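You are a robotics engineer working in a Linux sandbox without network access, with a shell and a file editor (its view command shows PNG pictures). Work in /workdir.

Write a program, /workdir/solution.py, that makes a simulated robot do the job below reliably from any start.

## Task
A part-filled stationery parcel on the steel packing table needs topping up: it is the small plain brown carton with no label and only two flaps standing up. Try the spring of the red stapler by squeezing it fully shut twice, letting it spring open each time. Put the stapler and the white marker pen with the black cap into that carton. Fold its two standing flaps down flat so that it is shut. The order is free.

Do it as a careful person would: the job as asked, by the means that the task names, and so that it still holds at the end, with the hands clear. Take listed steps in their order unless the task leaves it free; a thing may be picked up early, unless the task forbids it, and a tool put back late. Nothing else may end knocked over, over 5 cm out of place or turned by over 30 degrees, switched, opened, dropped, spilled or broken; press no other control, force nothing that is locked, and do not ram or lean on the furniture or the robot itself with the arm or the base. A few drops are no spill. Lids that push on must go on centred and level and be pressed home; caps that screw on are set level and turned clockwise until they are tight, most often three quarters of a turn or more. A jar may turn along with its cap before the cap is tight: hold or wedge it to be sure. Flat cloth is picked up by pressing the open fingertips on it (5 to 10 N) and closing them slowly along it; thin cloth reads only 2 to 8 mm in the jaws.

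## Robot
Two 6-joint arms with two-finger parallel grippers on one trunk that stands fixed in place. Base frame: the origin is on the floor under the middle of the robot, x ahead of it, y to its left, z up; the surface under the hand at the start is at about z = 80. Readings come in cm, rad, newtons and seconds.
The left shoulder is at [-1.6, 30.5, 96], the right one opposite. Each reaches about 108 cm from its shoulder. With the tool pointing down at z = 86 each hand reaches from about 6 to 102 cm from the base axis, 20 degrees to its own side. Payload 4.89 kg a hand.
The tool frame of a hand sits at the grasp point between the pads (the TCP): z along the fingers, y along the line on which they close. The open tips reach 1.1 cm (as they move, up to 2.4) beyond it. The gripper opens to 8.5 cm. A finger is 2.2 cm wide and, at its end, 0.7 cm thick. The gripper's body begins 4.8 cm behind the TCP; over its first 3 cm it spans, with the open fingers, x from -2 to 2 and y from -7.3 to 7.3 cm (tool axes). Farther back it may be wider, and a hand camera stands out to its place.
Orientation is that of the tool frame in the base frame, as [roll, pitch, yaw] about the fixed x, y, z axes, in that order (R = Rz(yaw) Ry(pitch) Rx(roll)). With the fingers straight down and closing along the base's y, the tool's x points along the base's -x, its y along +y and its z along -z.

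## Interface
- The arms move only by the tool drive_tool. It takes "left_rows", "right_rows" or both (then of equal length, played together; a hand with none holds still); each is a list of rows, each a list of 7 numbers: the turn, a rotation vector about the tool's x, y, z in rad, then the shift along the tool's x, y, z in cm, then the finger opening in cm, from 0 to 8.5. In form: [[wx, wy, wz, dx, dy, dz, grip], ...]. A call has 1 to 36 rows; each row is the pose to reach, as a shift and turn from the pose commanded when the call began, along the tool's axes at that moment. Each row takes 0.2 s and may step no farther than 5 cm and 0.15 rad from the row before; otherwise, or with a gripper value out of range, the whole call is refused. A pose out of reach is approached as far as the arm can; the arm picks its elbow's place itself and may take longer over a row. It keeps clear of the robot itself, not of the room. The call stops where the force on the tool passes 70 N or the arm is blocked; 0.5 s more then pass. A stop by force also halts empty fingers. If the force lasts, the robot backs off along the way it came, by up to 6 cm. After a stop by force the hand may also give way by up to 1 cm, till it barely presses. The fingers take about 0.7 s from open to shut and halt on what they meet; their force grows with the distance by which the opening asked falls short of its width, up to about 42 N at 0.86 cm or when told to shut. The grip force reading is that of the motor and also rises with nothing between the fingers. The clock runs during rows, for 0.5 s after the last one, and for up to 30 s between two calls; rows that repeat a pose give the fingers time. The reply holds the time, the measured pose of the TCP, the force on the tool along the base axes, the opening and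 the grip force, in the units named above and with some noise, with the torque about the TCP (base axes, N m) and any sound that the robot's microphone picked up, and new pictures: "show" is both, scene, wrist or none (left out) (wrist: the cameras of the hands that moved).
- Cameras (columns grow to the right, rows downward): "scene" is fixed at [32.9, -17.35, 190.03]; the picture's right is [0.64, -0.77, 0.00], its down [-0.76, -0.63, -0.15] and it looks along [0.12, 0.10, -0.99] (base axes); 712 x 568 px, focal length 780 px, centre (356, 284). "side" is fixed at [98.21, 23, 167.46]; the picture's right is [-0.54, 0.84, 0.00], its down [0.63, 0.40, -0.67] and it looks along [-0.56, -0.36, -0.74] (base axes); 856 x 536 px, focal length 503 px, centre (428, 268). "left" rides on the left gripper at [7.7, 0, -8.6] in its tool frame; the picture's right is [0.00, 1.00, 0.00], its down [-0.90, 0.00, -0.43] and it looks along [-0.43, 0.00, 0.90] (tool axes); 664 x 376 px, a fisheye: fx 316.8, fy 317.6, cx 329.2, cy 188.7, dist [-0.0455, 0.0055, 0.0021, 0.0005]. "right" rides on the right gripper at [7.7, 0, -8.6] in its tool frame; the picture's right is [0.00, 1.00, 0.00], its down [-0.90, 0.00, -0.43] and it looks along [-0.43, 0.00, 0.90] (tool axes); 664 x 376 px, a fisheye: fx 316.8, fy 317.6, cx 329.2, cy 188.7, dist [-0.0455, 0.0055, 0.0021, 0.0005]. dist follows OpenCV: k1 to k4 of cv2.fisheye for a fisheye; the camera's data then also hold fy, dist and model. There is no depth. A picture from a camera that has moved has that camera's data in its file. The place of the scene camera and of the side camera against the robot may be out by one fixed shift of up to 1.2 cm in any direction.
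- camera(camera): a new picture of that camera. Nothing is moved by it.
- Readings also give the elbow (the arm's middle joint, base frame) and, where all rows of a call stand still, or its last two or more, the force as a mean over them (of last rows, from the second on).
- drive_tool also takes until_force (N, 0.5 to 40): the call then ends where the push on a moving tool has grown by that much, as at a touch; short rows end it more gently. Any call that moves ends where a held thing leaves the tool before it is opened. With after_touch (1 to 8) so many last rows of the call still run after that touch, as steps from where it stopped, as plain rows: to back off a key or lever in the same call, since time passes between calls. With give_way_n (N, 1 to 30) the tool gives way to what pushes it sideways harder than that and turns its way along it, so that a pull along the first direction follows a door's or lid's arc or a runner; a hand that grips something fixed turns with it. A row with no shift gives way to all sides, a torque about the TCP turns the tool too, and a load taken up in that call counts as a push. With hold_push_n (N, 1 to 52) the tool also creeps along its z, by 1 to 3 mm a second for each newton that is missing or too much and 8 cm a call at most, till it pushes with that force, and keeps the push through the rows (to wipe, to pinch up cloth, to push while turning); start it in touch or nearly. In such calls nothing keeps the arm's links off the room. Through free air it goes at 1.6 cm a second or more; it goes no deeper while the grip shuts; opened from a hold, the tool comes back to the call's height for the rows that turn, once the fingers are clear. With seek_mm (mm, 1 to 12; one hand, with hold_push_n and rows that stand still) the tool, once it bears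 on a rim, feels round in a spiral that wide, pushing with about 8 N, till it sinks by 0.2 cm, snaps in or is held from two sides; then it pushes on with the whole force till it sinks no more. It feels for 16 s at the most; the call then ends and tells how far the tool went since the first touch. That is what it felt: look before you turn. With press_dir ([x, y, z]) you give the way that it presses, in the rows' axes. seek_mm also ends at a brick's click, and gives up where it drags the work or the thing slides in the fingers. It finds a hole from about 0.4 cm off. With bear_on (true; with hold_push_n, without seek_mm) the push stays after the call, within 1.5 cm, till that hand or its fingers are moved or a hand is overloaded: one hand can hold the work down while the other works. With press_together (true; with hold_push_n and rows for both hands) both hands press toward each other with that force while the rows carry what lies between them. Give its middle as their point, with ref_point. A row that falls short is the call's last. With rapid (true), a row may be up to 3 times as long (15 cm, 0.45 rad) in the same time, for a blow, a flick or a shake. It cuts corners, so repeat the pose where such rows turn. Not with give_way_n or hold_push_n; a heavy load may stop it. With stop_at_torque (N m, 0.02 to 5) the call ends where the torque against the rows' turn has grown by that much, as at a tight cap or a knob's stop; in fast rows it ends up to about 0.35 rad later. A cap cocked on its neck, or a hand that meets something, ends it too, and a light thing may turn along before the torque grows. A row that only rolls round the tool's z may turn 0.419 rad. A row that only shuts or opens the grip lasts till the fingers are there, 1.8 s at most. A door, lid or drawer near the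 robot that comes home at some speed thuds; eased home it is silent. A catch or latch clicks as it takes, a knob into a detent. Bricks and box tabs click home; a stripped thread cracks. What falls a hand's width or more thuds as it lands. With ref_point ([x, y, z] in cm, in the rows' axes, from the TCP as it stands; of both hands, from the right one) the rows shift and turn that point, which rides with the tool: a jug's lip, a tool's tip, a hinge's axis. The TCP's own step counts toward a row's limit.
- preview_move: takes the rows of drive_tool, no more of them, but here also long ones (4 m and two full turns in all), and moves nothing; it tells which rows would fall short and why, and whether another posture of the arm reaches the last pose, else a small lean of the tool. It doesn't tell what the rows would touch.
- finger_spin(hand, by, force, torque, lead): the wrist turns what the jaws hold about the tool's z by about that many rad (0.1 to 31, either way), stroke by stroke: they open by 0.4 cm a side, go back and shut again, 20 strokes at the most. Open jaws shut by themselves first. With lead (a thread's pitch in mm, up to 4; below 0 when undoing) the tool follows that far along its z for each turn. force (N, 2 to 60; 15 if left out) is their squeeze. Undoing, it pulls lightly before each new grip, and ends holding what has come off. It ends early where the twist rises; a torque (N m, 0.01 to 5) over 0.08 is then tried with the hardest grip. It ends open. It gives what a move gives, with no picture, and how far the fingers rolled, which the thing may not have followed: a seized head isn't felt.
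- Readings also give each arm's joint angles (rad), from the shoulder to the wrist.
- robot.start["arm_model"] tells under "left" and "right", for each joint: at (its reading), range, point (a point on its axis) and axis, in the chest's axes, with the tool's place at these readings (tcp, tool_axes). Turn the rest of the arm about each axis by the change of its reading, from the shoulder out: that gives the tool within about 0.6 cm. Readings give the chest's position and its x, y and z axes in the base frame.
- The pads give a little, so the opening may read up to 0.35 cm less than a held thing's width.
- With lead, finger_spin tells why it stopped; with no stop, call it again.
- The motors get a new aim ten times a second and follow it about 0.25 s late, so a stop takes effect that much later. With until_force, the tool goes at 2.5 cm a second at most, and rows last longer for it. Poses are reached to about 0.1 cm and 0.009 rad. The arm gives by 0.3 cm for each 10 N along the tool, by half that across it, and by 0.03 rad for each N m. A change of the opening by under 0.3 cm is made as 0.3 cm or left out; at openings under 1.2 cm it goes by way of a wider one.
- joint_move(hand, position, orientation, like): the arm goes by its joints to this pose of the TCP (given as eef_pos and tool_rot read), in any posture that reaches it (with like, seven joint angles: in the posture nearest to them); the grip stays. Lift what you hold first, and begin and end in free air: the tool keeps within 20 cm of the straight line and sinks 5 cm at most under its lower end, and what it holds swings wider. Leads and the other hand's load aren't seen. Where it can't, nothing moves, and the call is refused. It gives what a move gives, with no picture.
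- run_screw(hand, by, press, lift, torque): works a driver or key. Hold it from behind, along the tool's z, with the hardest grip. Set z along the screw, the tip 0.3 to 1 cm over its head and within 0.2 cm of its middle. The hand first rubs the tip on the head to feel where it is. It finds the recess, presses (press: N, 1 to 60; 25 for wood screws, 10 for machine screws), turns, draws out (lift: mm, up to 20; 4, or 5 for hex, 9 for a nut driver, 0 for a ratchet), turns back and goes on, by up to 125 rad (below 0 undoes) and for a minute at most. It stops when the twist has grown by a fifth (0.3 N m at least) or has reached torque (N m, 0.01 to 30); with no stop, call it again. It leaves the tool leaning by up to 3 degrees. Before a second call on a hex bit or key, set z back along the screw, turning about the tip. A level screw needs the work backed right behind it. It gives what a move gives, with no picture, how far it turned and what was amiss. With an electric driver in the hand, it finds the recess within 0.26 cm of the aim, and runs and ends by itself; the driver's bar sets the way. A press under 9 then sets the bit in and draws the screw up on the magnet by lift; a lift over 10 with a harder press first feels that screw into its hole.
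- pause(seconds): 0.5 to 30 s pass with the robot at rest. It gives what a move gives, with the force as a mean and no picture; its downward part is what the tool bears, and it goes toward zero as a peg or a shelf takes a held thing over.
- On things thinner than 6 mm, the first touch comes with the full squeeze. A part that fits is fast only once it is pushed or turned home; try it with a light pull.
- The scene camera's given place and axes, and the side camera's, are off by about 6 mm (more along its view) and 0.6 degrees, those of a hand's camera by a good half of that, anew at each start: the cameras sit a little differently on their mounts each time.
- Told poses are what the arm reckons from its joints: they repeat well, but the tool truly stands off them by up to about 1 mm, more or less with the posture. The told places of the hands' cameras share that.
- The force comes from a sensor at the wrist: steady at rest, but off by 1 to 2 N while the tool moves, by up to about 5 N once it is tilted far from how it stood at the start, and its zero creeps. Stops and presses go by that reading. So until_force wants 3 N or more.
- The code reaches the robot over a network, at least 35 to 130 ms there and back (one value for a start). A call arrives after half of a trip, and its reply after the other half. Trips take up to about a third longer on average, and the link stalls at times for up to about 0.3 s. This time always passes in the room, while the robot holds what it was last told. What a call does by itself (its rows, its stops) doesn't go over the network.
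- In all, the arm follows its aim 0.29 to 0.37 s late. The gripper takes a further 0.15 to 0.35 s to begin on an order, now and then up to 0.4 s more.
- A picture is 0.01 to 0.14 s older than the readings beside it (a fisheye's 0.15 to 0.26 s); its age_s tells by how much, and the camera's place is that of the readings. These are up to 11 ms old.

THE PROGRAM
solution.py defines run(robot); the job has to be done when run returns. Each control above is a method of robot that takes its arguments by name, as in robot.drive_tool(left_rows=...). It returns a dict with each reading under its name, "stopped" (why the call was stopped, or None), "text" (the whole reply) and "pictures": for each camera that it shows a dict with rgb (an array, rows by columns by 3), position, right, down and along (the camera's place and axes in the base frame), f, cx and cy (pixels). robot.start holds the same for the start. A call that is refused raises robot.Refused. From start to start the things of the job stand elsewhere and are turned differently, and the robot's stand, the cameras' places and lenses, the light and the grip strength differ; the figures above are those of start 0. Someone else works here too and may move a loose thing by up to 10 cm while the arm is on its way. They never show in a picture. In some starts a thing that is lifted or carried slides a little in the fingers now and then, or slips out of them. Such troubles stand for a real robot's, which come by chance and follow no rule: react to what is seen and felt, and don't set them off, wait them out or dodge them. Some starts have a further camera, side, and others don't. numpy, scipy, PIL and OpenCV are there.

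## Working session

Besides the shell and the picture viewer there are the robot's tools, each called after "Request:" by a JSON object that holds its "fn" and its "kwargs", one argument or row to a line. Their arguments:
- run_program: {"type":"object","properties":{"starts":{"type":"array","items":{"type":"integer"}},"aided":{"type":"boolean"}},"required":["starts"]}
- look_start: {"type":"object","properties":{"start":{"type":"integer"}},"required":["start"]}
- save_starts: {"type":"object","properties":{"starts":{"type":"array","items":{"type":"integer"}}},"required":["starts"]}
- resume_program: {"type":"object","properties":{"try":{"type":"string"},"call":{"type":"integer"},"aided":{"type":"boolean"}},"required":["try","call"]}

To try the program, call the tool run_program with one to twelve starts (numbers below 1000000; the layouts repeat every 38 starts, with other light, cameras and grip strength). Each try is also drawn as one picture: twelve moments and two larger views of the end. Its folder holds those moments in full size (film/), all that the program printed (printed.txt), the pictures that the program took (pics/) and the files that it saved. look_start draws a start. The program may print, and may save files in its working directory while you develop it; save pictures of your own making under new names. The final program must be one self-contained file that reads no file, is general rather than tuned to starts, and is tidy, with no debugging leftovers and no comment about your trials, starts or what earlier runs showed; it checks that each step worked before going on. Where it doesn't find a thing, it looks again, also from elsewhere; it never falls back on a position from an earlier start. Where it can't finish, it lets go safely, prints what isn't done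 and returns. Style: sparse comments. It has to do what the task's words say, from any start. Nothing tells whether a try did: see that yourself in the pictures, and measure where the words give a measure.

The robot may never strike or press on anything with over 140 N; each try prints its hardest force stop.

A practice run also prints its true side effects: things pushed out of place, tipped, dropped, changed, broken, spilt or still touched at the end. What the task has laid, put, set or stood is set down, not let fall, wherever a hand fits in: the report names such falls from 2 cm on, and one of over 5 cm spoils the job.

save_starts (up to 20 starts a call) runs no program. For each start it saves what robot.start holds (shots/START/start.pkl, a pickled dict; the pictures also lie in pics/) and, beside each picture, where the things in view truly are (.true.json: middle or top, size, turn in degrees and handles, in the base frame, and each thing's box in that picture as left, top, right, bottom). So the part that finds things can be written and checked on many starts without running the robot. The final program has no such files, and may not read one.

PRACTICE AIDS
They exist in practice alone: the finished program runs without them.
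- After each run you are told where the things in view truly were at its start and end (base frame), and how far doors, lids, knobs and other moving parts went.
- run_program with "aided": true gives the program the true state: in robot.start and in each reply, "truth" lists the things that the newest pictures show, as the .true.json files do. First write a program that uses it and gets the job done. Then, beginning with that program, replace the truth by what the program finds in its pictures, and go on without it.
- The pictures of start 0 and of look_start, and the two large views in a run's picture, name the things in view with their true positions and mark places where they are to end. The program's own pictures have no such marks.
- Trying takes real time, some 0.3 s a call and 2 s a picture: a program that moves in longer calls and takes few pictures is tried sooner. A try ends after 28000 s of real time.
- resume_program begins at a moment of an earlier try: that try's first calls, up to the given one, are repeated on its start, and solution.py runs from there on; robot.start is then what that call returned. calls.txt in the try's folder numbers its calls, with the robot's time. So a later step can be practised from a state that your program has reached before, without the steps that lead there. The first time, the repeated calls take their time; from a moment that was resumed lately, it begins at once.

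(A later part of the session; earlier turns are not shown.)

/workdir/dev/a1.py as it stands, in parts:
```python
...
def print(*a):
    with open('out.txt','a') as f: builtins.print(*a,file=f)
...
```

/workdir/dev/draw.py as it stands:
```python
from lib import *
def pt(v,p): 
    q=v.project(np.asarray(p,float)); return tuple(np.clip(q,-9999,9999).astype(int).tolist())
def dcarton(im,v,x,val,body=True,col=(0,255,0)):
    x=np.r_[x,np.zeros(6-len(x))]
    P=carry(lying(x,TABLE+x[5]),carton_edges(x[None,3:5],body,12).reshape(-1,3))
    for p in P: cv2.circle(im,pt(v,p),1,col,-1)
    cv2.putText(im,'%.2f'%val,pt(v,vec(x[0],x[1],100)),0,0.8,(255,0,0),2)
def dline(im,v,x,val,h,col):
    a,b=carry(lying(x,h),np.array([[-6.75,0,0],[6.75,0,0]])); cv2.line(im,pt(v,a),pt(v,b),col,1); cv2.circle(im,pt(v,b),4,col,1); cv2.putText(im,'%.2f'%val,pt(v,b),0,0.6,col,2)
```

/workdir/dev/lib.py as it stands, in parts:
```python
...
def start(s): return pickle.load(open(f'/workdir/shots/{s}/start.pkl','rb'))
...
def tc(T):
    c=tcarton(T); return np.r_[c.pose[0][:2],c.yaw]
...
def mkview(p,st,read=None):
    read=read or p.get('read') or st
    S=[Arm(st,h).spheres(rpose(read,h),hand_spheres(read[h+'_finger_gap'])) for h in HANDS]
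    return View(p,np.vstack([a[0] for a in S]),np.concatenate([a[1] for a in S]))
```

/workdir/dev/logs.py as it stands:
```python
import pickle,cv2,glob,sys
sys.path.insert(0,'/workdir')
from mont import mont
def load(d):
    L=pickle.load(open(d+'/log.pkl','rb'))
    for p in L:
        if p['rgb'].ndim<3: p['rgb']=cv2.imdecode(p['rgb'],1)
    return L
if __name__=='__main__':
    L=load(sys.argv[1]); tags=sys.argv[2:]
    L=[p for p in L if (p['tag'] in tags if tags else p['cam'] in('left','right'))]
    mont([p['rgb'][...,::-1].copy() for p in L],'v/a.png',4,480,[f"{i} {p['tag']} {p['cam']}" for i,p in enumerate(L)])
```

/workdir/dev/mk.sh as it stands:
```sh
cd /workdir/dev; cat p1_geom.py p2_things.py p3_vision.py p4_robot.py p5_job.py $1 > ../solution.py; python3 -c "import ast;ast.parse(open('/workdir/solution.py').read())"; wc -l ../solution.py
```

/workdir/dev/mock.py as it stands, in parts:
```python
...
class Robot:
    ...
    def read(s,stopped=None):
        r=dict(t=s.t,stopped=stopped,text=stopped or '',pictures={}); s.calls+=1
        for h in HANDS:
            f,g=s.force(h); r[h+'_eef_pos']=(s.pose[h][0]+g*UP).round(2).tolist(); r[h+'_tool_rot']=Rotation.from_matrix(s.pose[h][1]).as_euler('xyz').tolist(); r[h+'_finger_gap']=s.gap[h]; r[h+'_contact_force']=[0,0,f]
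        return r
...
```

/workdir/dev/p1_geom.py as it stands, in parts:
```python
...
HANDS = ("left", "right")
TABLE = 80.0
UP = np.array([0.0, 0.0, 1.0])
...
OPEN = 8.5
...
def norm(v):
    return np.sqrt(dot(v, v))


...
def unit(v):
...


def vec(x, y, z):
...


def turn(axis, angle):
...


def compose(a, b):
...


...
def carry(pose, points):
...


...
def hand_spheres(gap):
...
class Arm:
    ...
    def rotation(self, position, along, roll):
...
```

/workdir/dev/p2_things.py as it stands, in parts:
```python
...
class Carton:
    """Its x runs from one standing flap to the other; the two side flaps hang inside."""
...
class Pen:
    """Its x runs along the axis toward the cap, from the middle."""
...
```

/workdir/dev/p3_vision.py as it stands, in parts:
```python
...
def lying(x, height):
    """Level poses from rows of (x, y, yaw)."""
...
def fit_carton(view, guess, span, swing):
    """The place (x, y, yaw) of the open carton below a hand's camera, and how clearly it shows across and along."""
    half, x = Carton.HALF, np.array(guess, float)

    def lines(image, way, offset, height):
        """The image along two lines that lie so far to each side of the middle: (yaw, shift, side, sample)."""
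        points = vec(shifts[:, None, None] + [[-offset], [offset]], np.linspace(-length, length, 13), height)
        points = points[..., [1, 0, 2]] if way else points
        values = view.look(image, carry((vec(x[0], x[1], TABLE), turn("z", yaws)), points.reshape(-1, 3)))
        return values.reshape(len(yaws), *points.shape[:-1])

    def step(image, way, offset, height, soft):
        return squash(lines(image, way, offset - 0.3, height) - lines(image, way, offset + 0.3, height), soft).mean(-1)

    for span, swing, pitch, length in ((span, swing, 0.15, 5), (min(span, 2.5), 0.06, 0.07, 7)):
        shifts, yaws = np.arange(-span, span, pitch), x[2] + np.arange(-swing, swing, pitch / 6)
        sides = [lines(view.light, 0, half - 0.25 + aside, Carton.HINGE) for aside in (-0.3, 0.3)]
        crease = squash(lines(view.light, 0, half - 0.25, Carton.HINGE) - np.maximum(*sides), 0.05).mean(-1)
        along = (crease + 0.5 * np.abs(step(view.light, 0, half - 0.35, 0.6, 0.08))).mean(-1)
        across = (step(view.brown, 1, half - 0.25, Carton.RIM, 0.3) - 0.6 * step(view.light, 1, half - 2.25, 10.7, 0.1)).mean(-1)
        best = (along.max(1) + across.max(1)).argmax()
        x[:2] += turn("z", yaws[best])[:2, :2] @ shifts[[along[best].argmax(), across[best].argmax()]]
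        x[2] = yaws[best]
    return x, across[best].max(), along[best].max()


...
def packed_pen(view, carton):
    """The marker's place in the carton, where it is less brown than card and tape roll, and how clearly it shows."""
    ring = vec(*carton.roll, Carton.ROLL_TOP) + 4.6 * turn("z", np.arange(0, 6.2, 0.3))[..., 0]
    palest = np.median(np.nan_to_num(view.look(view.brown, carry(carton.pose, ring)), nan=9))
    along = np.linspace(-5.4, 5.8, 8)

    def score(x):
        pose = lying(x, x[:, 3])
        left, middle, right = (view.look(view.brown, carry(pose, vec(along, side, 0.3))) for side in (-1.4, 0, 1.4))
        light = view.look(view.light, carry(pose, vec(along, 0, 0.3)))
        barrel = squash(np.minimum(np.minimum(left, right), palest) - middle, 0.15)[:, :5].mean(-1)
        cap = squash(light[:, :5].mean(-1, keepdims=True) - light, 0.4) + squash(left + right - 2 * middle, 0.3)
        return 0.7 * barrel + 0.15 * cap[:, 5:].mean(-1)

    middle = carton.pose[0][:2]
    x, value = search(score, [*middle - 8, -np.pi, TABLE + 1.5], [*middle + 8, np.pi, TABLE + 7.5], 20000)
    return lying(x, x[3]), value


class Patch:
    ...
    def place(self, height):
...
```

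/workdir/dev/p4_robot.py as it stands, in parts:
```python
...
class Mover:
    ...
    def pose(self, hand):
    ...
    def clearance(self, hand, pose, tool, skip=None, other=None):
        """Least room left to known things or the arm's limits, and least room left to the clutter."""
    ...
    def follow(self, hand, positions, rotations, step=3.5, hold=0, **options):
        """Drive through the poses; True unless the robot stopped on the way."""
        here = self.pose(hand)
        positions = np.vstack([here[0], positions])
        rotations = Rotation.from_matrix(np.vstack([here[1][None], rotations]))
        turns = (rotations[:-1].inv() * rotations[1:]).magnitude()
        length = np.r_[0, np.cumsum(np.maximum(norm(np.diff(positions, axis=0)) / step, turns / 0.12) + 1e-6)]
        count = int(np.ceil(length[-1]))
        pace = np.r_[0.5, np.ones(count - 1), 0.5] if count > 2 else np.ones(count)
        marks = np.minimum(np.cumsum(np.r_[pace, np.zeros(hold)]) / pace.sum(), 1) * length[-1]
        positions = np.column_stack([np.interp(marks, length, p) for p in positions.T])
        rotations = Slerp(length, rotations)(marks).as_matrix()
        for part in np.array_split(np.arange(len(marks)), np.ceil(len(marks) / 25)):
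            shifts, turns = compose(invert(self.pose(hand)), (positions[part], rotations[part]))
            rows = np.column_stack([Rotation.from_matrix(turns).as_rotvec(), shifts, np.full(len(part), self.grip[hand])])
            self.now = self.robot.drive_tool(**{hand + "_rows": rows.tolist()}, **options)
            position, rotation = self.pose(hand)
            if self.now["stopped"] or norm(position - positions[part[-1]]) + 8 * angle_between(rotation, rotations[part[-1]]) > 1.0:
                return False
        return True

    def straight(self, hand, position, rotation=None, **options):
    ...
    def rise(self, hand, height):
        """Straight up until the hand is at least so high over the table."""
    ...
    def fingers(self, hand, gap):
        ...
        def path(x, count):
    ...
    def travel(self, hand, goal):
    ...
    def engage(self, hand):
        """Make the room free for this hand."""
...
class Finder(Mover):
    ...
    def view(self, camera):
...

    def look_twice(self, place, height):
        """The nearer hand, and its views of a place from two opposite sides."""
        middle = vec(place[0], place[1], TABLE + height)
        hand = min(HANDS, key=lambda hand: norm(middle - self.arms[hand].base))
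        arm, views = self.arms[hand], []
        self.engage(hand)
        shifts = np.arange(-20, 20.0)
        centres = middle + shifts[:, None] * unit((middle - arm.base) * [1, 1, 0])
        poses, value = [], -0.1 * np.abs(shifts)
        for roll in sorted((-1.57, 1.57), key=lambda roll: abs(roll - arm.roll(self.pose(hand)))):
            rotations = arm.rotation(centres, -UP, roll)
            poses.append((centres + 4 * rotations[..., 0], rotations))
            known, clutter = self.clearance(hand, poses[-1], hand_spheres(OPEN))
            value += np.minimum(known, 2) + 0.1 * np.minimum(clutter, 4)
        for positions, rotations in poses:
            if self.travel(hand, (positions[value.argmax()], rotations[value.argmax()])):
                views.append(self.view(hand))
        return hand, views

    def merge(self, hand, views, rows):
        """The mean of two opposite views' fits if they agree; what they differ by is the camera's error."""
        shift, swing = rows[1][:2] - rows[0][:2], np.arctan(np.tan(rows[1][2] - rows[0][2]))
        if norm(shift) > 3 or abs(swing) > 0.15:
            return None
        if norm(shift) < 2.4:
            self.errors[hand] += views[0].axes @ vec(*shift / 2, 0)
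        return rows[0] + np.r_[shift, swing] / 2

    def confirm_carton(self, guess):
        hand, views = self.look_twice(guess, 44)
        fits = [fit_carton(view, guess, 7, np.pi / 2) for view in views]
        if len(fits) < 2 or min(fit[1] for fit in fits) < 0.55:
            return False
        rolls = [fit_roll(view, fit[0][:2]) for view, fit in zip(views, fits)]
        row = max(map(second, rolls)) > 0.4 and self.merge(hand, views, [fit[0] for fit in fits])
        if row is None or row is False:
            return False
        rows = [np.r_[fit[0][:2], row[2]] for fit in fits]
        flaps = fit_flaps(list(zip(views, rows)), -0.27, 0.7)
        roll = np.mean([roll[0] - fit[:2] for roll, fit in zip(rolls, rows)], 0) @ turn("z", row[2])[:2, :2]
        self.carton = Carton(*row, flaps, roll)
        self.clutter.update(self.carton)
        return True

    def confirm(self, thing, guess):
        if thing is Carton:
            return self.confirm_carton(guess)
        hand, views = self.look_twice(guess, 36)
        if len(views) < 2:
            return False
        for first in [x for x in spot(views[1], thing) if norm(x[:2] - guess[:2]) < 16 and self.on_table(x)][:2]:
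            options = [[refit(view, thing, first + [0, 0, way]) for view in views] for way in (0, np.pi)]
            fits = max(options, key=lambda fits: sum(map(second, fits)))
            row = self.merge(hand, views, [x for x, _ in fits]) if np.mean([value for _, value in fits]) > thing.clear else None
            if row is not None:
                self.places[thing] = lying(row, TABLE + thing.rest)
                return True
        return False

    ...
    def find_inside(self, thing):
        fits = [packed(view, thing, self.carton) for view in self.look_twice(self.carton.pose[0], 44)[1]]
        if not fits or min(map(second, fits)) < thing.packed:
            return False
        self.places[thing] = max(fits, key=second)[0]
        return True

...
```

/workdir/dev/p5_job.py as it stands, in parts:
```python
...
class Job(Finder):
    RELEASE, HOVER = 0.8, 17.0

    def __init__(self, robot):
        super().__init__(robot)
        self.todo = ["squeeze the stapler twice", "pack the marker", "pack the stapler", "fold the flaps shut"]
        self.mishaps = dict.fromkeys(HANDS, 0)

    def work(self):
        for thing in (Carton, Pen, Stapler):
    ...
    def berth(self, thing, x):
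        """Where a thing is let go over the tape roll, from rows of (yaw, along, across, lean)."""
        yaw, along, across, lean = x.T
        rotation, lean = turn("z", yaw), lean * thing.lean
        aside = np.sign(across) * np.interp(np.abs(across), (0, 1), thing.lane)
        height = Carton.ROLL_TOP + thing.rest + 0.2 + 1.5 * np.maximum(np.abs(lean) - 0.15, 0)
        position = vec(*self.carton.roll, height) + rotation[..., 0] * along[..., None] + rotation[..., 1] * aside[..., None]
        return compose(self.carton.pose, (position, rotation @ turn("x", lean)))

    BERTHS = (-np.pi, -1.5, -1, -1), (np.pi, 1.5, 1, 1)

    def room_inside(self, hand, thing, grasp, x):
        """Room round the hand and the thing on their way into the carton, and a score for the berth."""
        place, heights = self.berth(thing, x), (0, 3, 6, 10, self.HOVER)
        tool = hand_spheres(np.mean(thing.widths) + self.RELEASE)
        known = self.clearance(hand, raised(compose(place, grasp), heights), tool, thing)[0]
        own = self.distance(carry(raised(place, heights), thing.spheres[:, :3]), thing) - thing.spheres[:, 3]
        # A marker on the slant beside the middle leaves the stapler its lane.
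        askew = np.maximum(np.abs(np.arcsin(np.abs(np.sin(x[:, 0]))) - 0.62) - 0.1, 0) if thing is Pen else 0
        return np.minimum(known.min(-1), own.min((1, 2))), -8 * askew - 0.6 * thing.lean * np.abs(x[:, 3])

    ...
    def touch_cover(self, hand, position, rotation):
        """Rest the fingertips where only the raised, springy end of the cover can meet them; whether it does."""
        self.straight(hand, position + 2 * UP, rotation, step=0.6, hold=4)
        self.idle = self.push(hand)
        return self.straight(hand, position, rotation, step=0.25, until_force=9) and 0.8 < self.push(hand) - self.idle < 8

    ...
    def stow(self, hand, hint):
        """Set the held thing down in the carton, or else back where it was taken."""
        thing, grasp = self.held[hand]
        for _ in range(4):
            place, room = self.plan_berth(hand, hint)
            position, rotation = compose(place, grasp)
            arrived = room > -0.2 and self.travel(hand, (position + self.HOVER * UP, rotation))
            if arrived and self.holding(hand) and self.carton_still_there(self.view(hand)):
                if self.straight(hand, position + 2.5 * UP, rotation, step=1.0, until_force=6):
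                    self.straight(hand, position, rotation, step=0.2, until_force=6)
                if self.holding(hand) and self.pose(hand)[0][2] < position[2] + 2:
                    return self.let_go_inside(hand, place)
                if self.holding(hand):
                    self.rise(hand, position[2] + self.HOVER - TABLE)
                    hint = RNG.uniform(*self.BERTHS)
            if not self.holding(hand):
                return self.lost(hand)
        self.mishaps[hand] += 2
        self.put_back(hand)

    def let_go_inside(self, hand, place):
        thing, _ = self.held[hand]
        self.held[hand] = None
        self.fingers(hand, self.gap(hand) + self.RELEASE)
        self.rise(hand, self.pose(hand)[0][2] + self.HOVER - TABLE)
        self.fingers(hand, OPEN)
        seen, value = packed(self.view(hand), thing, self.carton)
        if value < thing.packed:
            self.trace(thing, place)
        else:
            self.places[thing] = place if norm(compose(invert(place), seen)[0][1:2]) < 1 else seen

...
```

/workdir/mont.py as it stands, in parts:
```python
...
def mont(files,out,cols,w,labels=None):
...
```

Request:
{"fn": "run_program", "kwargs": {
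  "starts": [13,26,36],
  "aided": true
}}

```text
start 13: the program ran to its end; ended at 278 s after 101 calls; force stops 0; side effects: none; picture: runs/009_start13/film.png
truly, at the start (base frame, cm): stapler arm middle [42.1, 11.3, 84.1], turned to -0.0 degrees (shut 0.0, open 9.0); stapler middle [42.0, 11.3, 81.6], turned 19.0 degrees; plain parcel carton top [50.7, -21.9, 80.6], turned -86.0 degrees; marker pen middle [50.2, -4.8, 80.9], turned 9.0 degrees; plain parcel carton front flap middle [41.2, -22.6, 104.8], turned to 1.7 degrees (shut 90.0, open -10.0); plain parcel carton back flap middle [60.0, -21.2, 104.8], turned to 3.4 degrees (shut 90.0, open -10.0); long parcel carton left flap middle [48.2, -60.4, 104.9], turned to 1.4 degrees (shut 90.0, open -10.0); plain parcel carton right flap middle [51.4, -30.4, 95.6], turned to 168.0 degrees (shut 90.0, open -10.0); long parcel carton front flap middle [37.8, -70.0, 104.7], turned to -10.0 degrees (shut 90.0, open -10.0); long parcel carton back flap middle [59.7, -68.2, 104.8], turned to -7.0 degrees (shut 90.0, open -10.0); plain parcel carton left flap middle [50.0, -13.4, 95.6], turned to 168.0 degrees (shut 90.0, open -10.0); long parcel carton right flap middle [49.6, -77.9, 104.9], turned to 0.0 degrees (shut 90.0, open -10.0)
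truly, at the end (base frame, cm): stapler arm middle [51.7, -23.1, 89.7], turned to -0.0 degrees (shut 0.0, open 9.0); stapler middle [51.8, -23.0, 87.2], turned -145.0 degrees; marker pen middle [48.4, -19.1, 86.4], turned -142.0 degrees; plain parcel carton front flap middle [46.0, -22.3, 99.9], turned to 90.1 degrees (shut 90.0, open -10.0); plain parcel carton back flap middle [55.4, -21.5, 99.9], turned to 90.0 degrees (shut 90.0, open -10.0); long parcel carton front flap middle [37.8, -70.0, 104.7], turned to -10.0 degrees (shut 90.0, open -10.0); long parcel carton left flap middle [48.2, -60.4, 104.9], turned to 1.4 degrees (shut 90.0, open -10.0); long parcel carton right flap middle [49.6, -77.9, 104.9], turned to 0.0 degrees (shut 90.0, open -10.0); long parcel carton back flap middle [59.7, -68.2, 104.8], turned to -7.0 degrees (shut 90.0, open -10.0); long parcel carton middle [48.9, -69.1, 90.1], turned -85.0 degrees
truly, parts that move: stapler arm turns from 0 (shut) to 9 (open) degrees: -0 at the start, -0 to 9 on the way, -0 at the end; plain parcel carton front flap turns from 90 (shut) to -10 (open) degrees: 1.7 at the start, 1.7 to 90.1 on the way, 90.1 at the end; plain parcel carton back flap turns from 90 (shut) to -10 (open) degrees: 3.4 at the start, 3.4 to 90 on the way, 90 at the end; long parcel carton left flap turns from 90 (shut) to -10 (open) degrees: 1.4 at the start, 1.4 to 1.4 on the way, 1.4 at the end; plain parcel carton right flap turns from 90 (shut) to -10 (open) degrees: 168 at the start, 168 to 168.1 on the way, 168.1 at the end; long parcel carton front flap turns from 90 (shut) to -10 (open) degrees: -10 at the start, -10 to -10 on the way, -10 at the end; long parcel carton back flap turns from 90 (shut) to -10 (open)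 degrees: -7 at the start, -7 to -7 on the way, -7 at the end; plain parcel carton left flap turns from 90 (shut) to -10 (open) degrees: 168 at the start, 168 to 168.1 on the way, 168.1 at the end
Done.

start 26: the program ran to its end; ended at 288 s after 103 calls; force stops 0; side effects: none; picture: runs/009_start26/film.png
truly, at the start (base frame, cm): stapler arm middle [31.5, 40.8, 84.1], turned to -0.0 degrees (shut 0.0, open 9.0); stapler middle [31.5, 40.7, 81.6], turned 73.0 degrees; plain parcel carton top [45.7, -4.4, 80.6], turned -86.0 degrees; marker pen middle [54.1, 31.3, 80.9], turned 109.0 degrees; plain parcel carton front flap middle [36.2, -5.1, 104.8], turned to 1.7 degrees (shut 90.0, open -10.0); plain parcel carton back flap middle [55.0, -3.7, 104.8], turned to 3.4 degrees (shut 90.0, open -10.0); plain parcel carton right flap middle [46.4, -12.9, 95.6], turned to 168.0 degrees (shut 90.0, open -10.0); plain parcel carton left flap middle [45.0, 4.1, 95.6], turned to 168.0 degrees (shut 90.0, open -10.0); plain parcel carton middle [45.7, -4.4, 90.1], turned -86.0 degrees; rice cracker case front flap middle [78.0, 4.4, 106.8], turned to 97.2 degrees (shut 90.0, open -10.0); brown tape roll middle [45.7, -4.4, 83.1], turned -90.0 degrees; long parcel carton left flap middle [43.2, -42.9, 104.9], turned to 1.4 degrees (shut 90.0, open -10.0); rice cracker case right flap middle [90.4, -7.2, 114.2], turned to 26.9 degrees (shut 90.0, open -10.0)
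truly, at the end (base frame, cm): stapler arm middle [44.1, -4.8, 89.7], turned to -0.0 degrees (shut 0.0, open 9.0); stapler middle [44.0, -4.8, 87.2], turned -39.0 degrees; plain parcel carton top [45.7, -4.4, 80.6], turned -86.0 degrees; marker pen middle [47.9, -2.7, 86.5], turned 144.0 degrees; plain parcel carton front flap middle [41.0, -4.8, 99.9], turned to 90.1 degrees (shut 90.0, open -10.0); plain parcel carton back flap middle [50.4, -4.0, 99.9], turned to 90.0 degrees (shut 90.0, open -10.0); long parcel carton front flap middle [32.8, -52.5, 104.7], turned to -10.0 degrees (shut 90.0, open -10.0); long parcel carton right flap middle [44.6, -60.4, 104.9], turned to 0.0 degrees (shut 90.0, open -10.0); long parcel carton left flap middle [43.2, -42.9, 104.9], turned to 1.4 degrees (shut 90.0, open -10.0); long parcel carton back flap middle [54.7, -50.7, 104.8], turned to -7.0 degrees (shut 90.0, open -10.0); long parcel carton middle [43.9, -51.6, 90.1], turned -85.0 degrees; custard puff case front flap middle [75.2, -63.7, 109.4], turned to 99.0 degrees (shut 90.0, open -10.0)
truly, parts that move: stapler arm turns from 0 (shut) to 9 (open) degrees: -0 at the start, -0 to 9 on the way, -0 at the end; plain parcel carton front flap turns from 90 (shut) to -10 (open) degrees: 1.7 at the start, 1.7 to 90.1 on the way, 90.1 at the end; plain parcel carton back flap turns from 90 (shut) to -10 (open) degrees: 3.4 at the start, 3.4 to 90.1 on the way, 90 at the end; plain parcel carton right flap turns from 90 (shut) to -10 (open) degrees: 168 at the start, 168 to 168.1 on the way, 168.1 at the end; plain parcel carton left flap turns from 90 (shut) to -10 (open) degrees: 168 at the start, 168 to 168.1 on the way, 168.1 at the end; rice cracker case front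 flap turns from 90 (shut) to -10 (open) degrees: 97.2 at the start, 97.2 to 97.2 on the way, 97.2 at the end; long parcel carton left flap turns from 90 (shut) to -10 (open) degrees: 1.4 at the start, 1.4 to 1.4 on the way, 1.4 at the end; rice cracker case right flap turns from 90 (shut) to -10 (open) degrees: 26.9 at the start, 26.9 to 26.9 on the way, 26.9 at the end
Done.

start 36: the program ran to its end; ended at 244 s after 92 calls; force stops 0; side effects: none; picture: runs/009_start36/film.png
truly, at the start (base frame, cm): stapler arm middle [45.8, -10.7, 84.1], turned to -0.0 degrees (shut 0.0, open 9.0); stapler middle [45.8, -10.6, 81.6], turned -87.0 degrees; plain parcel carton top [50.7, -37.5, 80.6], turned -86.0 degrees; marker pen middle [54.5, -9.3, 80.9], turned -92.0 degrees; plain parcel carton front flap middle [41.2, -38.2, 104.8], turned to 1.7 degrees (shut 90.0, open -10.0); plain parcel carton back flap middle [60.0, -36.8, 104.8], turned to 3.4 degrees (shut 90.0, open -10.0); plain parcel carton right flap middle [51.3, -46.0, 95.6], turned to 168.0 degrees (shut 90.0, open -10.0); long parcel carton left flap middle [48.2, -76.0, 104.9], turned to 1.4 degrees (shut 90.0, open -10.0); plain parcel carton left flap middle [50.0, -29.0, 95.6], turned to 168.0 degrees (shut 90.0, open -10.0); long parcel carton front flap middle [37.8, -85.6, 104.7], turned to -10.0 degrees (shut 90.0, open -10.0); long parcel carton back flap middle [59.7, -83.8, 104.8], turned to -7.0 degrees (shut 90.0, open -10.0); plain parcel carton middle [50.7, -37.5, 90.1], turned -86.0 degrees; custard puff case front flap middle [80.2, -68.7, 109.4], turned to 99.0 degrees (shut 90.0, open -10.0)
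truly, at the end (base frame, cm): stapler arm middle [45.8, -10.7, 84.1], turned to -0.0 degrees (shut 0.0, open 9.0); stapler middle [45.8, -10.6, 81.6], turned -87.0 degrees; plain parcel carton top [50.7, -37.5, 80.6], turned -86.0 degrees; marker pen middle [54.5, -9.3, 80.9], turned -92.0 degrees; plain parcel carton front flap middle [41.2, -38.2, 104.8], turned to 1.7 degrees (shut 90.0, open -10.0); plain parcel carton back flap middle [60.0, -36.8, 104.8], turned to 3.4 degrees (shut 90.0, open -10.0); long parcel carton left flap middle [48.2, -76.0, 104.9], turned to 1.4 degrees (shut 90.0, open -10.0); long parcel carton front flap middle [37.8, -85.6, 104.7], turned to -10.0 degrees (shut 90.0, open -10.0); plain parcel carton right flap middle [51.3, -46.0, 95.6], turned to 168.0 degrees (shut 90.0, open -10.0); long parcel carton back flap middle [59.7, -83.8, 104.8], turned to -7.0 degrees (shut 90.0, open -10.0); long parcel carton right flap middle [49.6, -93.5, 104.9], turned to 0.0 degrees (shut 90.0, open -10.0)
truly, parts that move: stapler arm turns from 0 (shut) to 9 (open) degrees: -0 at the start, -0 to -0 on the way, -0 at the end; plain parcel carton front flap turns from 90 (shut) to -10 (open) degrees: 1.7 at the start, 1.7 to 1.7 on the way, 1.7 at the end; plain parcel carton back flap turns from 90 (shut) to -10 (open) degrees: 3.4 at the start, 3.4 to 3.4 on the way, 3.4 at the end; plain parcel carton right flap turns from 90 (shut) to -10 (open) degrees: 168 at the start, 168 to 168 on the way, 168 at the end; long parcel carton left flap turns from 90 (shut) to -10 (open) degrees: 1.4 at the start, 1.4 to 1.4 on the way, 1.4 at the end; plain parcel carton left flap turns from 90 (shut) to -10 (open) degrees: 168 at the start, 168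 to 168 on the way, 168 at the end; long parcel carton front flap turns from 90 (shut) to -10 (open) degrees: -10 at the start, -10 to -10 on the way, -10 at the end; long parcel carton back flap turns from 90 (shut) to -10 (open) degrees: -7 at the start, -7 to -7 on the way, -7 at the end
Trouble: the carton was not found
Not done: squeeze the stapler twice, pack the marker, pack the stapler, fold the flaps shut
```

```bash
cd /workdir; cut -c1-150 runs/009_start13/out.txt | grep -v "^ *pic\|^ *< \|refit" ; head -14 runs/009_start36/out.txt | cut -c1-150; python3 dev/logs.py runs/009_start36 2 3 0 1
```

```text
> find carton t=0
 > confirm carton [ 48.21 -21.28   0.1 ] t=8
  fit_carton [ 48.21 -21.28   0.1 ] 7 1.57 = ([ 50.95 -21.75   0.08] 0.85 0.60)
  fit_carton [ 48.21 -21.28   0.1 ] 7 1.57 = ([ 50.76 -22.22   0.08] 0.86 0.49)
  merge right () ([ 50.95 -21.75   0.08] [ 50.76 -22.22   0.08]) = [ 50.86 -21.98   0.08]
  fit_flaps (([ 50.95 -21.75   0.08]) ([ 50.76 -22.22   0.08])) -0.27 0.70 = (0.04 0.06)
> find marker t=26
 > confirm marker [47.87 -3.96  0.12] t=26
  merge right () ([50.38 -4.59  0.16] [50.55 -4.83  0.16]) = [50.46 -4.71  0.16]
> find stapler t=38
 > confirm stapler [39.59 12.09 -2.8 ] t=38
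  merge left () ([41.53 11.36 -2.82] [42.46 11.19 -2.82]) = [41.99 11.27 -2.82]
> pack marker t=61
 plan_grasp marker = (left ([1.53 0.46 2.04]) ([1.53 0.   2.09]) [-2.56  0.45 -0.38 -0.53])
 > close_in left marker ([1.53 0.46 2.04]) 4.40 t=61
  still_there left marker = True
  still_there left marker = True
 > pick_up left marker ([1.53 0.46 2.04]) ([1.53 0.   2.09]) t=73
 > stow left [-2.56  0.45 -0.38 -0.53] t=82
  plan_berth left [-2.56  0.45 -0.38 -0.53] = (([ 48.81 -19.95  86.81]) 1.29)
  # truth marker pen [50.2, -4.8, 80.9] 9.0 -> [49.0, -19.7, 103.8] -143.0 3
  fit_carton [ 50.86 -21.98   0.08] 11 0.50 = ([ 50.31 -22.     0.1 ] 0.72 0.33)
  carton_still_there  = True
  > let_go_inside left ([ 48.81 -19.95  86.81]) t=100
   # truth marker pen [49.0, -19.7, 103.8] -143.0 -> [48.4, -19.1, 86.4] -142.0 54
   packed marker = (([ 45.67 -20.57  81.76]) 0.61)
> try_spring  t=109
 plan_press  = (left ([4.2 0.  7.8]))
 > close_in left stapler ([4.2 0.  7.8]) 8.50 t=109
  still_there left stapler = True
  still_there left stapler = True
 push left = 1.10
 push left = 3.00
 touch_cover left [38.14  9.7  87.8 ] = True
 ! t=131 left [38.07, 9.65, 86.87] [-4.0, -1.5, 10.9] 0.0 ['heard: thud']
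 push left = 10.90
 push left = 14.30
 press_shut left = True
 push left = 0.00
 push left = 2.90
 touch_cover left [38.14  9.7  87.8 ] = True
 ! t=145 left [38.07, 9.65, 86.85] [-4.0, -1.1, 10.3] 0.0 ['heard: thud']
 push left = 10.30
 press_shut left = True
 push left = 0.00
 push left = 2.90
 touch_cover left [38.14  9.7  87.8 ] = True
> pack stapler t=156
 plan_grasp stapler = (left ([0.85 0.   4.9 ]) ([0.85 0.   4.9 ]) [ 0.54  0.14 -0.66 -0.45])
 > close_in left stapler ([0.85 0.   4.9 ]) 6.20 t=156
  still_there left stapler = True
  # truth stapler [42.1, 11.3, 81.6] 19.0 -> [45.5, 15.4, 81.6] 23.0 0
  still_there left stapler = False
 plan_grasp stapler = (left ([1.17 0.   4.94]) ([1.17 0.   4.94]) [ 0.52  0.21 -0.66 -0.22])
 > close_in left stapler ([1.17 0.   4.94]) 6.20 t=167
  still_there left stapler = True
  still_there left stapler = True
 > pick_up left stapler ([1.17 0.   4.94]) ([1.17 0.   4.94]) t=176
 > stow left [ 0.52  0.21 -0.66 -0.22] t=184
  plan_berth left [ 0.52  0.21 -0.66 -0.22] = (([ 51.89 -23.05  85.8 ]) 1.33)
  # truth stapler [45.5, 15.4, 81.6] 23.0 -> [52.0, -23.1, 104.2] -145.0 0
  fit_carton [ 50.86 -21.98   0.08] 11 0.50 = ([ 50.12 -21.79   0.1 ] 0.82 0.20)
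  carton_still_there  = True
  > let_go_inside left ([ 51.89 -23.05  85.8 ]) t=206
   # truth stapler [52.0, -23.1, 104.2] -145.0 -> [51.8, -23.0, 87.2] -145.0 0
   packed stapler = (([ 51.68 -22.99  85.6 ]) 0.96)
> shut_carton  t=215
 > fold 1 t=215
  ! t=239 right [54.7, -21.74, 102.38] [-0.1, -0.2, 0.9] 0.0 ['heard: thud', 'stopped in row 12 (right hand): the force on the tool changed by as much
  straight right [ 54.68 -21.69 101.9 ] = False
 > fold -1 t=242
  ! t=256 right [46.99, -22.32, 102.35] [0.5, 0.0, 1.5] 0.0 ['heard: thud', 'stopped in row 12 (right hand): the force on the tool changed by as much 
  straight right [ 47.03 -22.28 101.9 ] = False
 lid_opening  = 0.50
 lid_opening  = 0.25
> withdraw  t=271
END carton [ 50.86 -21.98   0.08] [0.03 0.01] {'left': array([ 0.46, -0.1 , -0.04]), 'right': array([ 0.15, -0.06, -0.03])} cpu 18
> find carton t=0
 pic 0 scene 
 pic 1 side 
 > confirm carton [ 51.54 -38.02   0.11] t=8
  pic 2 right [50.67, -41.91, 123.99]
  pic 3 right [52.41, -34.19, 124.04]
  fit_carton [ 51.54 -38.02   0.11] 7 1.57 = ([ 48.48 -37.27   1.64] 0.41 0.66)
  fit_carton [ 51.54 -38.02   0.11] 7 1.57 = ([ 45.34 -38.61   1.65] 0.44 0.49)
 < confirm False
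 > confirm carton [86.14 -5.62 -0.06] t=24
  pic 4 right [67.01, -9.92, 123.9]
  pic 5 right [68.82, -17.78, 124.03]
  fit_carton [86.14 -5.62 -0.06] 7 1.57 = ([80.3  -9.95  1.45] 0.19 0.02)
  fit_carton [86.14 -5.62 -0.06] 7 1.57 = ([83.57 -6.03  1.5 ] 0.36 0.27)
```

View /workdir/v/a.png

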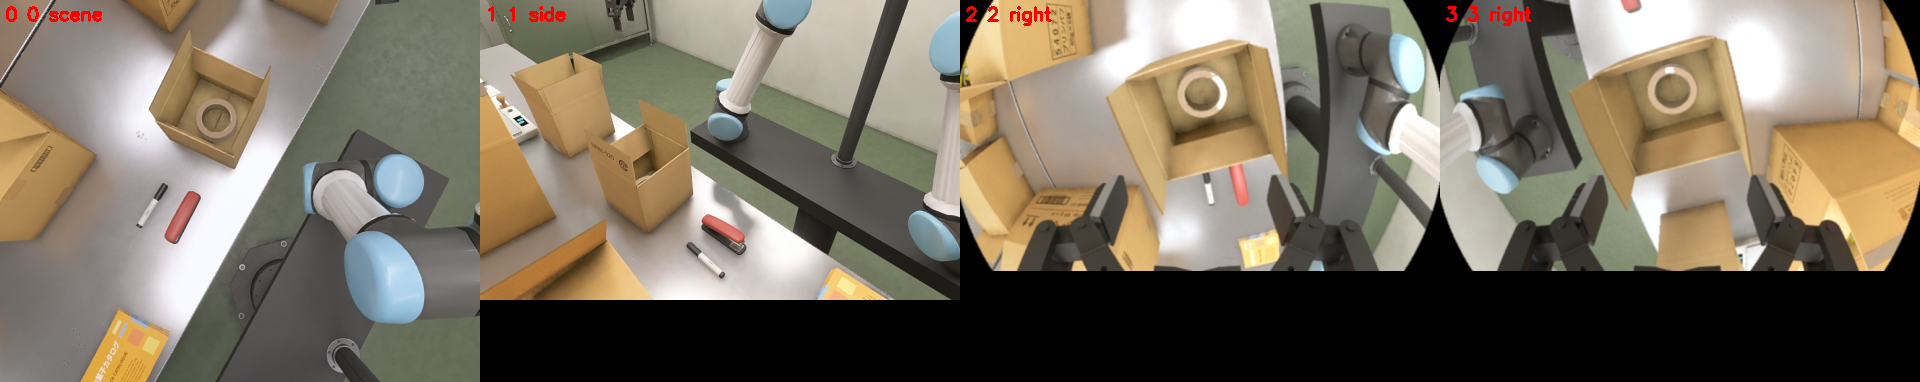

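```bash
cd /workdir; cat > /tmp/m.py <<'E'
import sys; sys.path.insert(0,'/workdir/dev')
from draw import *
ims=[]
for s in (36,13,26):
  st=start(s); A=load(f'runs/009_start{s}')
  for p in [p for p in A if p['cam'] in HANDS][:2]:
    v=mkview(p,st); t=tc(p['truth']); im=p['rgb'][...,::-1].copy()
    print(s,[np.round(np.r_[f[0]-t,f[1:]],2) for f in (fit_carton(v,t,2,.1),fit_carton(v,t+[0,0,1.57],7,.3))])
    h=9.75
    for off,z,way in ((h-.25,19.9,0),(h-.35,.6,0),(h-.25,20.15,1),(h-2.25,10.7,1)):
        for sg in(-1,1):
            P=vec(sg*off,np.linspace(-7,7,8),z); P=P[:,[1,0,2]] if way else P
            for q in carry(lying(t,80),P): cv2.circle(im,pt(v,q),1,(255,0,0) if way else (0,0,255),-1)
    ims.append(im[:300,150:520])
mont(ims[:4],'v/a.png',2,640)
E
python3 /tmp/m.py
```

```text
36 [array([ 0.39, -0.37,  0.01,  0.71,  0.27]), array([-2.26,  0.21,  1.57,  0.41,  0.68])]
36 [array([ 0.01, -0.39,  0.01,  0.82,  0.36]), array([-5.31, -1.13,  1.58,  0.44,  0.49])]
13 [array([0.27, 0.15, 0.01, 0.85, 0.59]), array([4.07, 3.07, 1.57, 0.35, 0.25])]
13 [array([ 0.08, -0.32,  0.01,  0.86,  0.5 ]), array([-2.3 , -0.3 ,  1.58,  0.44,  0.23])]
26 [array([ 0.22, -0.15, -0.  ,  0.88,  0.63]), array([-1.3 , -2.88,  1.55,  0.47,  0.28])]
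26 [array([-0.02, -0.02,  0.01,  0.97,  0.58]), array([-6.29,  1.72,  1.57,  0.47,  0.16])]
```

View /workdir/v/a.png

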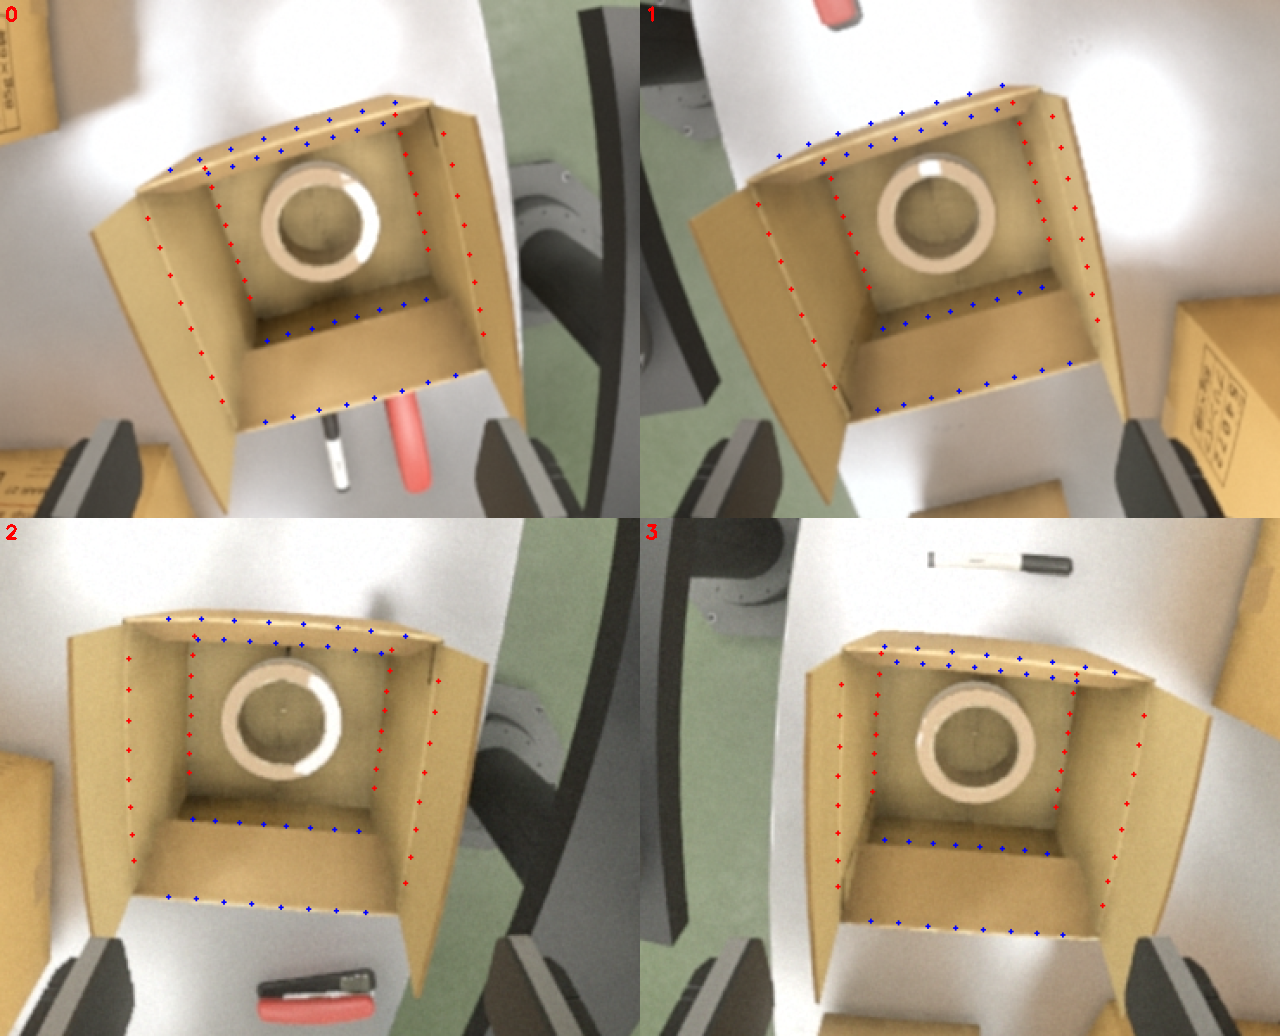

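```bash
cd /workdir; cat > dev/ed.py <<'E'
def sub(f,*pairs):
    p='/workdir/dev/'+f; s=open(p).read()
    for a,b in zip(pairs[::2],pairs[1::2]):
        assert s.count(a)==1,(s.count(a),a)
        s=s.replace(a,b)
    open(p,'w').write(s)
def between(f,a,b,new):
    p='/workdir/dev/'+f; s=open(p).read(); i=s.index(a); j=s.index(b,i) if b else len(s)
    open(p,'w').write(s[:i]+new+s[j:])
E
python3 - <<'E'
import sys; sys.path.insert(0,'dev')
from ed import *
sub('p3_vision.py',"best = (along.max(1) + across.max(1)).argmax()","best = (0.4 * along.max(1) + across.max(1)).argmax()",
"        pose = lying(x, x[:, 3])\n","        pose = lying(x, height)\n",
"    along = np.linspace(-5.4, 5.8, 8)\n","    along, height = np.linspace(-5.4, 5.8, 8), TABLE + Carton.ROLL_TOP + Pen.rest\n",
"""[*middle - 8, -np.pi, TABLE + 1.5], [*middle + 8, np.pi, TABLE + 7.5], 20000)
    return lying(x, x[3]), value""","""[*middle - 8.5, -np.pi], [*middle + 8.5, np.pi], 20000)
    return lying(x, height), value""")
between('p4_robot.py',"    def look_twice","    def merge",'''    def look_twice(self, place, height=44, aside=1):
        """The nearer hand, and its views of a place from two opposite sides."""
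        middle = vec(place[0], place[1], TABLE + height)
        hand = min(HANDS, key=lambda hand: norm(middle - self.arms[hand].base))
        arm, views = self.arms[hand], []
        self.engage(hand)
        outward, upward = np.mgrid[-24:20, 0:51 - height:2].reshape(2, -1, 1)
        centres = middle + outward * unit((middle - arm.base) * [1, 1, 0]) + upward * UP
        poses, value = [], -0.1 * (np.abs(outward) + upward)[:, 0]
        for roll in sorted((-1.57, 1.57), key=lambda roll: abs(roll - arm.roll(self.pose(hand)))):
            rotations = arm.rotation(centres, -UP, roll)
            poses.append((centres + aside * rotations[..., 0], rotations))
            known, clutter = self.clearance(hand, poses[-1], hand_spheres(OPEN))
            value += np.minimum(known, 2) + 0.3 * np.minimum(clutter, 3)
        for positions, rotations in poses:
            if self.travel(hand, (positions[value.argmax()], rotations[value.argmax()])):
                views.append(self.view(hand))
        return hand, views

''')
sub('p4_robot.py',"self.look_twice(guess, 44)","self.look_twice(guess)","self.look_twice(guess, 36)","self.look_twice(guess, 36, 5)","self.look_twice(self.carton.pose[0], 44)","self.look_twice(self.carton.pose[0])")
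sub('p5_job.py',"self.look_twice(self.carton.pose[0], 44)","self.look_twice(self.carton.pose[0])",
"RELEASE, HOVER = 0.8, 17.0","RELEASE, HOVER = 1.1, 17.0\n    BERTHS = (-np.pi, -1.5, -1, -1), (np.pi, 1.5, 1, 1)",
"    BERTHS = (-np.pi, -1.5, -1, -1), (np.pi, 1.5, 1, 1)\n\n    def room_inside","    def room_inside",
"""        rotation, lean = turn("z", yaw), lean * thing.lean
""","""        rotation = turn("z", yaw)
""",
"""        height = Carton.ROLL_TOP + thing.rest + 0.2 + 1.5 * np.maximum(np.abs(lean) - 0.15, 0)
        position = vec(*self.carton.roll, height) + rotation[..., 0] * along[..., None] + rotation[..., 1] * aside[..., None]
        return compose(self.carton.pose, (position, rotation @ turn("x", lean)))""",
"""        position = compose((vec(*self.carton.roll, Carton.ROLL_TOP), rotation), (vec(along, aside, thing.rest), rotation))[0]
        return compose(self.carton.pose, (position, rotation @ turn("x", lean * thing.lean)))""",
"Where a thing is let go over the tape roll","A thing's place on top of the tape roll",
"self.straight(hand, position, rotation, step=0.2, until_force=6)","self.straight(hand, position + 0.05 * UP, rotation, step=0.2, until_force=6)",
"self.pose(hand)[0][2] < position[2] + 2:","self.pose(hand)[0][2] < position[2] + 2.2:",
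"""        self.rise(hand, self.pose(hand)[0][2] + self.HOVER - TABLE)
        self.fingers(hand, OPEN)""","""        position, rotation = self.pose(hand)
        # Leaning fingers first slide up in their own plane, so as not to brush the thing.
        way = np.array([1.2 * (UP - rotation[2, 1] * rotation[:, 1]), 2.5 * UP, self.HOVER * UP])
        self.follow(hand, position + way, np.tile(rotation, (3, 1, 1)), step=0.9)
        self.fingers(hand, OPEN)""",
"""        self.straight(hand, position + 2 * UP, rotation, step=0.6, hold=4)
""","""        self.straight(hand, position + 2.5 * UP, rotation, step=0.6, hold=4)
        self.straight(hand, position + 1.5 * UP, rotation, step=0.25)
""")
E
python3 dev/v5.py carton | cut -c1-130; python3 dev/v10.py | cut -c1-75; sh dev/mk.sh trace.py; python3 dev/mock.py 36
```

```text
 1 0.99 0.75 ring 0.80 d [-0.   0.2  0.2]|1.00 0.71 ring 0.76 d [-0.3 -0.   0.2]| [-0.1  0.1  0.2 -0.1  0.1] [-1. -1.] 0.3s
 4 0.96 0.81 ring 0.73 d [ 0.3 -0.2  0.3]|0.95 0.73 ring 0.71 d [-0.1  0.4  0.5]| [0.1 0.1 0.4 0.1 0.1] [0. 0.] 0.2s
 7 0.97 0.73 ring 0.75 d [-0.1  0.1 -0. ]|0.99 0.69 ring 0.73 d [-0.1 -0.2  0.1]| [-0.1 -0.   0.   0.  -0. ] [ 0. -1.] 0.3s
11 0.95 0.56 ring 0.77 d [ 0.2  0.4 -0.2]|0.99 0.57 ring 0.76 d [-0.1 -0.2  0.1]| [ 0.1  0.1 -0.   0.1  0. ] [-1.  0.] 0.3s
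13 1.04 0.55 ring 0.77 d [0.3 0.  0.3]|1.03 0.64 ring 0.75 d [ 0.1 -0.2  0.1]| [ 0.2 -0.1  0.2  0.2 -0.1] [0. 1.] 0.3s
16 1.00 0.66 ring 0.73 d [0.1 0.5 0.7]|1.01 0.66 ring 0.72 d [-0.3 -0.4  0.8]| [-0.1  0.1  0.7 -0.1  0.1] [1. 0.] 0.3s
19 0.87 0.83 ring 0.79 d [ 0.1 -0.1 -0. ]|1.07 0.53 ring 0.77 d [ 0.1  0.1 -0.1]| [ 0.1 -0.  -0.1  0.1  0. ] [0. 1.] 0.3s
23 0.95 0.35 ring 0.75 d [-0.4 -0.1 -0.5]|0.98 0.25 ring 0.75 d [0.1 0.1 0.1]| [-0.2 -0.  -0.2 -0.2 -0.1] [1. 1.] 0.3s
26 1.02 0.62 ring 0.78 d [-0.1 -0.   0.2]|1.05 0.71 ring 0.77 d [0.3 0.  0.5]| [ 0.1  0.   0.3  0.1 -0. ] [0. 0.] 0.3s
30 0.93 0.66 ring 0.74 d [0.3 0.2 0.2]|0.98 0.54 ring 0.73 d [-0.5 -0.2  0.3]| [-0.1  0.   0.2 -0.2  0. ] [1. 1.] 0.3s
36 0.94 0.31 ring 0.74 d [0.3 0.5 0.5]|0.95 0.36 ring 0.71 d [-0.  -0.6  0.2]| [ 0.2 -0.1  0.4 -0.1 -0.1] [0. 3.] 0.4s
37 0.91 0.41 ring 0.73 d [-0.8 -0.2  0.4]|0.96 0.46 ring 0.74 d [0.9 0.1 0.1]| [ 0.1 -0.   0.2  0.1 -0.1] [2. 3.] 0.3s
 0 0.91 0.76 ring 0.72 d [ 0.1 -0.2 -0. ]|0.99 0.78 ring 0.71 d [-0.   0.   0.2]| [ 0.  -0.1  0.1  0.  -0.1] [-1. -1.] 0.4s
 1 c 0.46|c 0.17|a 0.67 e1.2|a 0.67 e0.6|f 0.46 e0.4|f 0.66 e0.6|  lid fi9.
 4 c 0.41|c 0.14|a 0.50 e0.9|a 0.65 e0.3|f 0.62 e0.8|f 0.64 e0.5|  lid fi8.
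 7 c 0.43|c 0.06|a 0.63 e0.9|a 0.61 e0.5|f 0.54 e0.7|f 0.59 e0.5|  lid fi7.
11 c 0.34|c 0.09|a 0.56 e0.9|a 0.60 e0.8|f 0.47 e0.6|f 0.64 e0.4|  lid fi8.
13 c 0.42|c 0.17|a 0.65 e0.5|a 0.64 e1.2|f 0.62 e0.9|f 0.65 e0.1|  lid fi10
16 c 0.48|c 0.09|a 0.59 e0.4|a 0.59 e0.3|f 0.60 e0.1|f 0.63 e0.8|  lid fi9.
19 c 0.47|c 0.15|a 0.59 e1.2|a 0.62 e0.4|f 0.63 e0.6|f 0.67 e0.4|  lid fi9.
23 c 0.39|c 0.14|a 0.56 e0.2|a 0.63 e0.2|f 0.58 e1.1|f 0.64 e0.1|  lid fi9.
26 c 0.35|c 0.14|a 0.66 e0.7|f 0.65 e0.5|f 0.65 e0.7|  lid fi5.2 fi3.2 fo8.
30 c 0.37|c 0.11|a 0.61 e0.5|a 0.63 e0.7|f 0.50 e0.5|f 0.62 e1.0|  lid fi9.
36 c 0.50|c 0.11|a 0.65 e0.4|a 0.64 e0.6|f 0.59 e1.0|f 0.66 e1.3|  lid fi10
37 c 0.08|c 0.35|a 0.58 e1.0|a 0.64 e0.7|f 0.59 e0.7|f 0.60 e0.7|  lid fi9.
 0 c 0.39|c 0.12|a 0.63 e0.4|a 0.52 e4.9|f 0.60 e0.6|f 0.61 e0.4|  lid fi9.
1237 ../solution.py
Done.
36 [] presses 2 in [True, True] flaps [1.6 1.6] t 204 calls 94 pics 20 room 0.5  /tmp/mock3514
```

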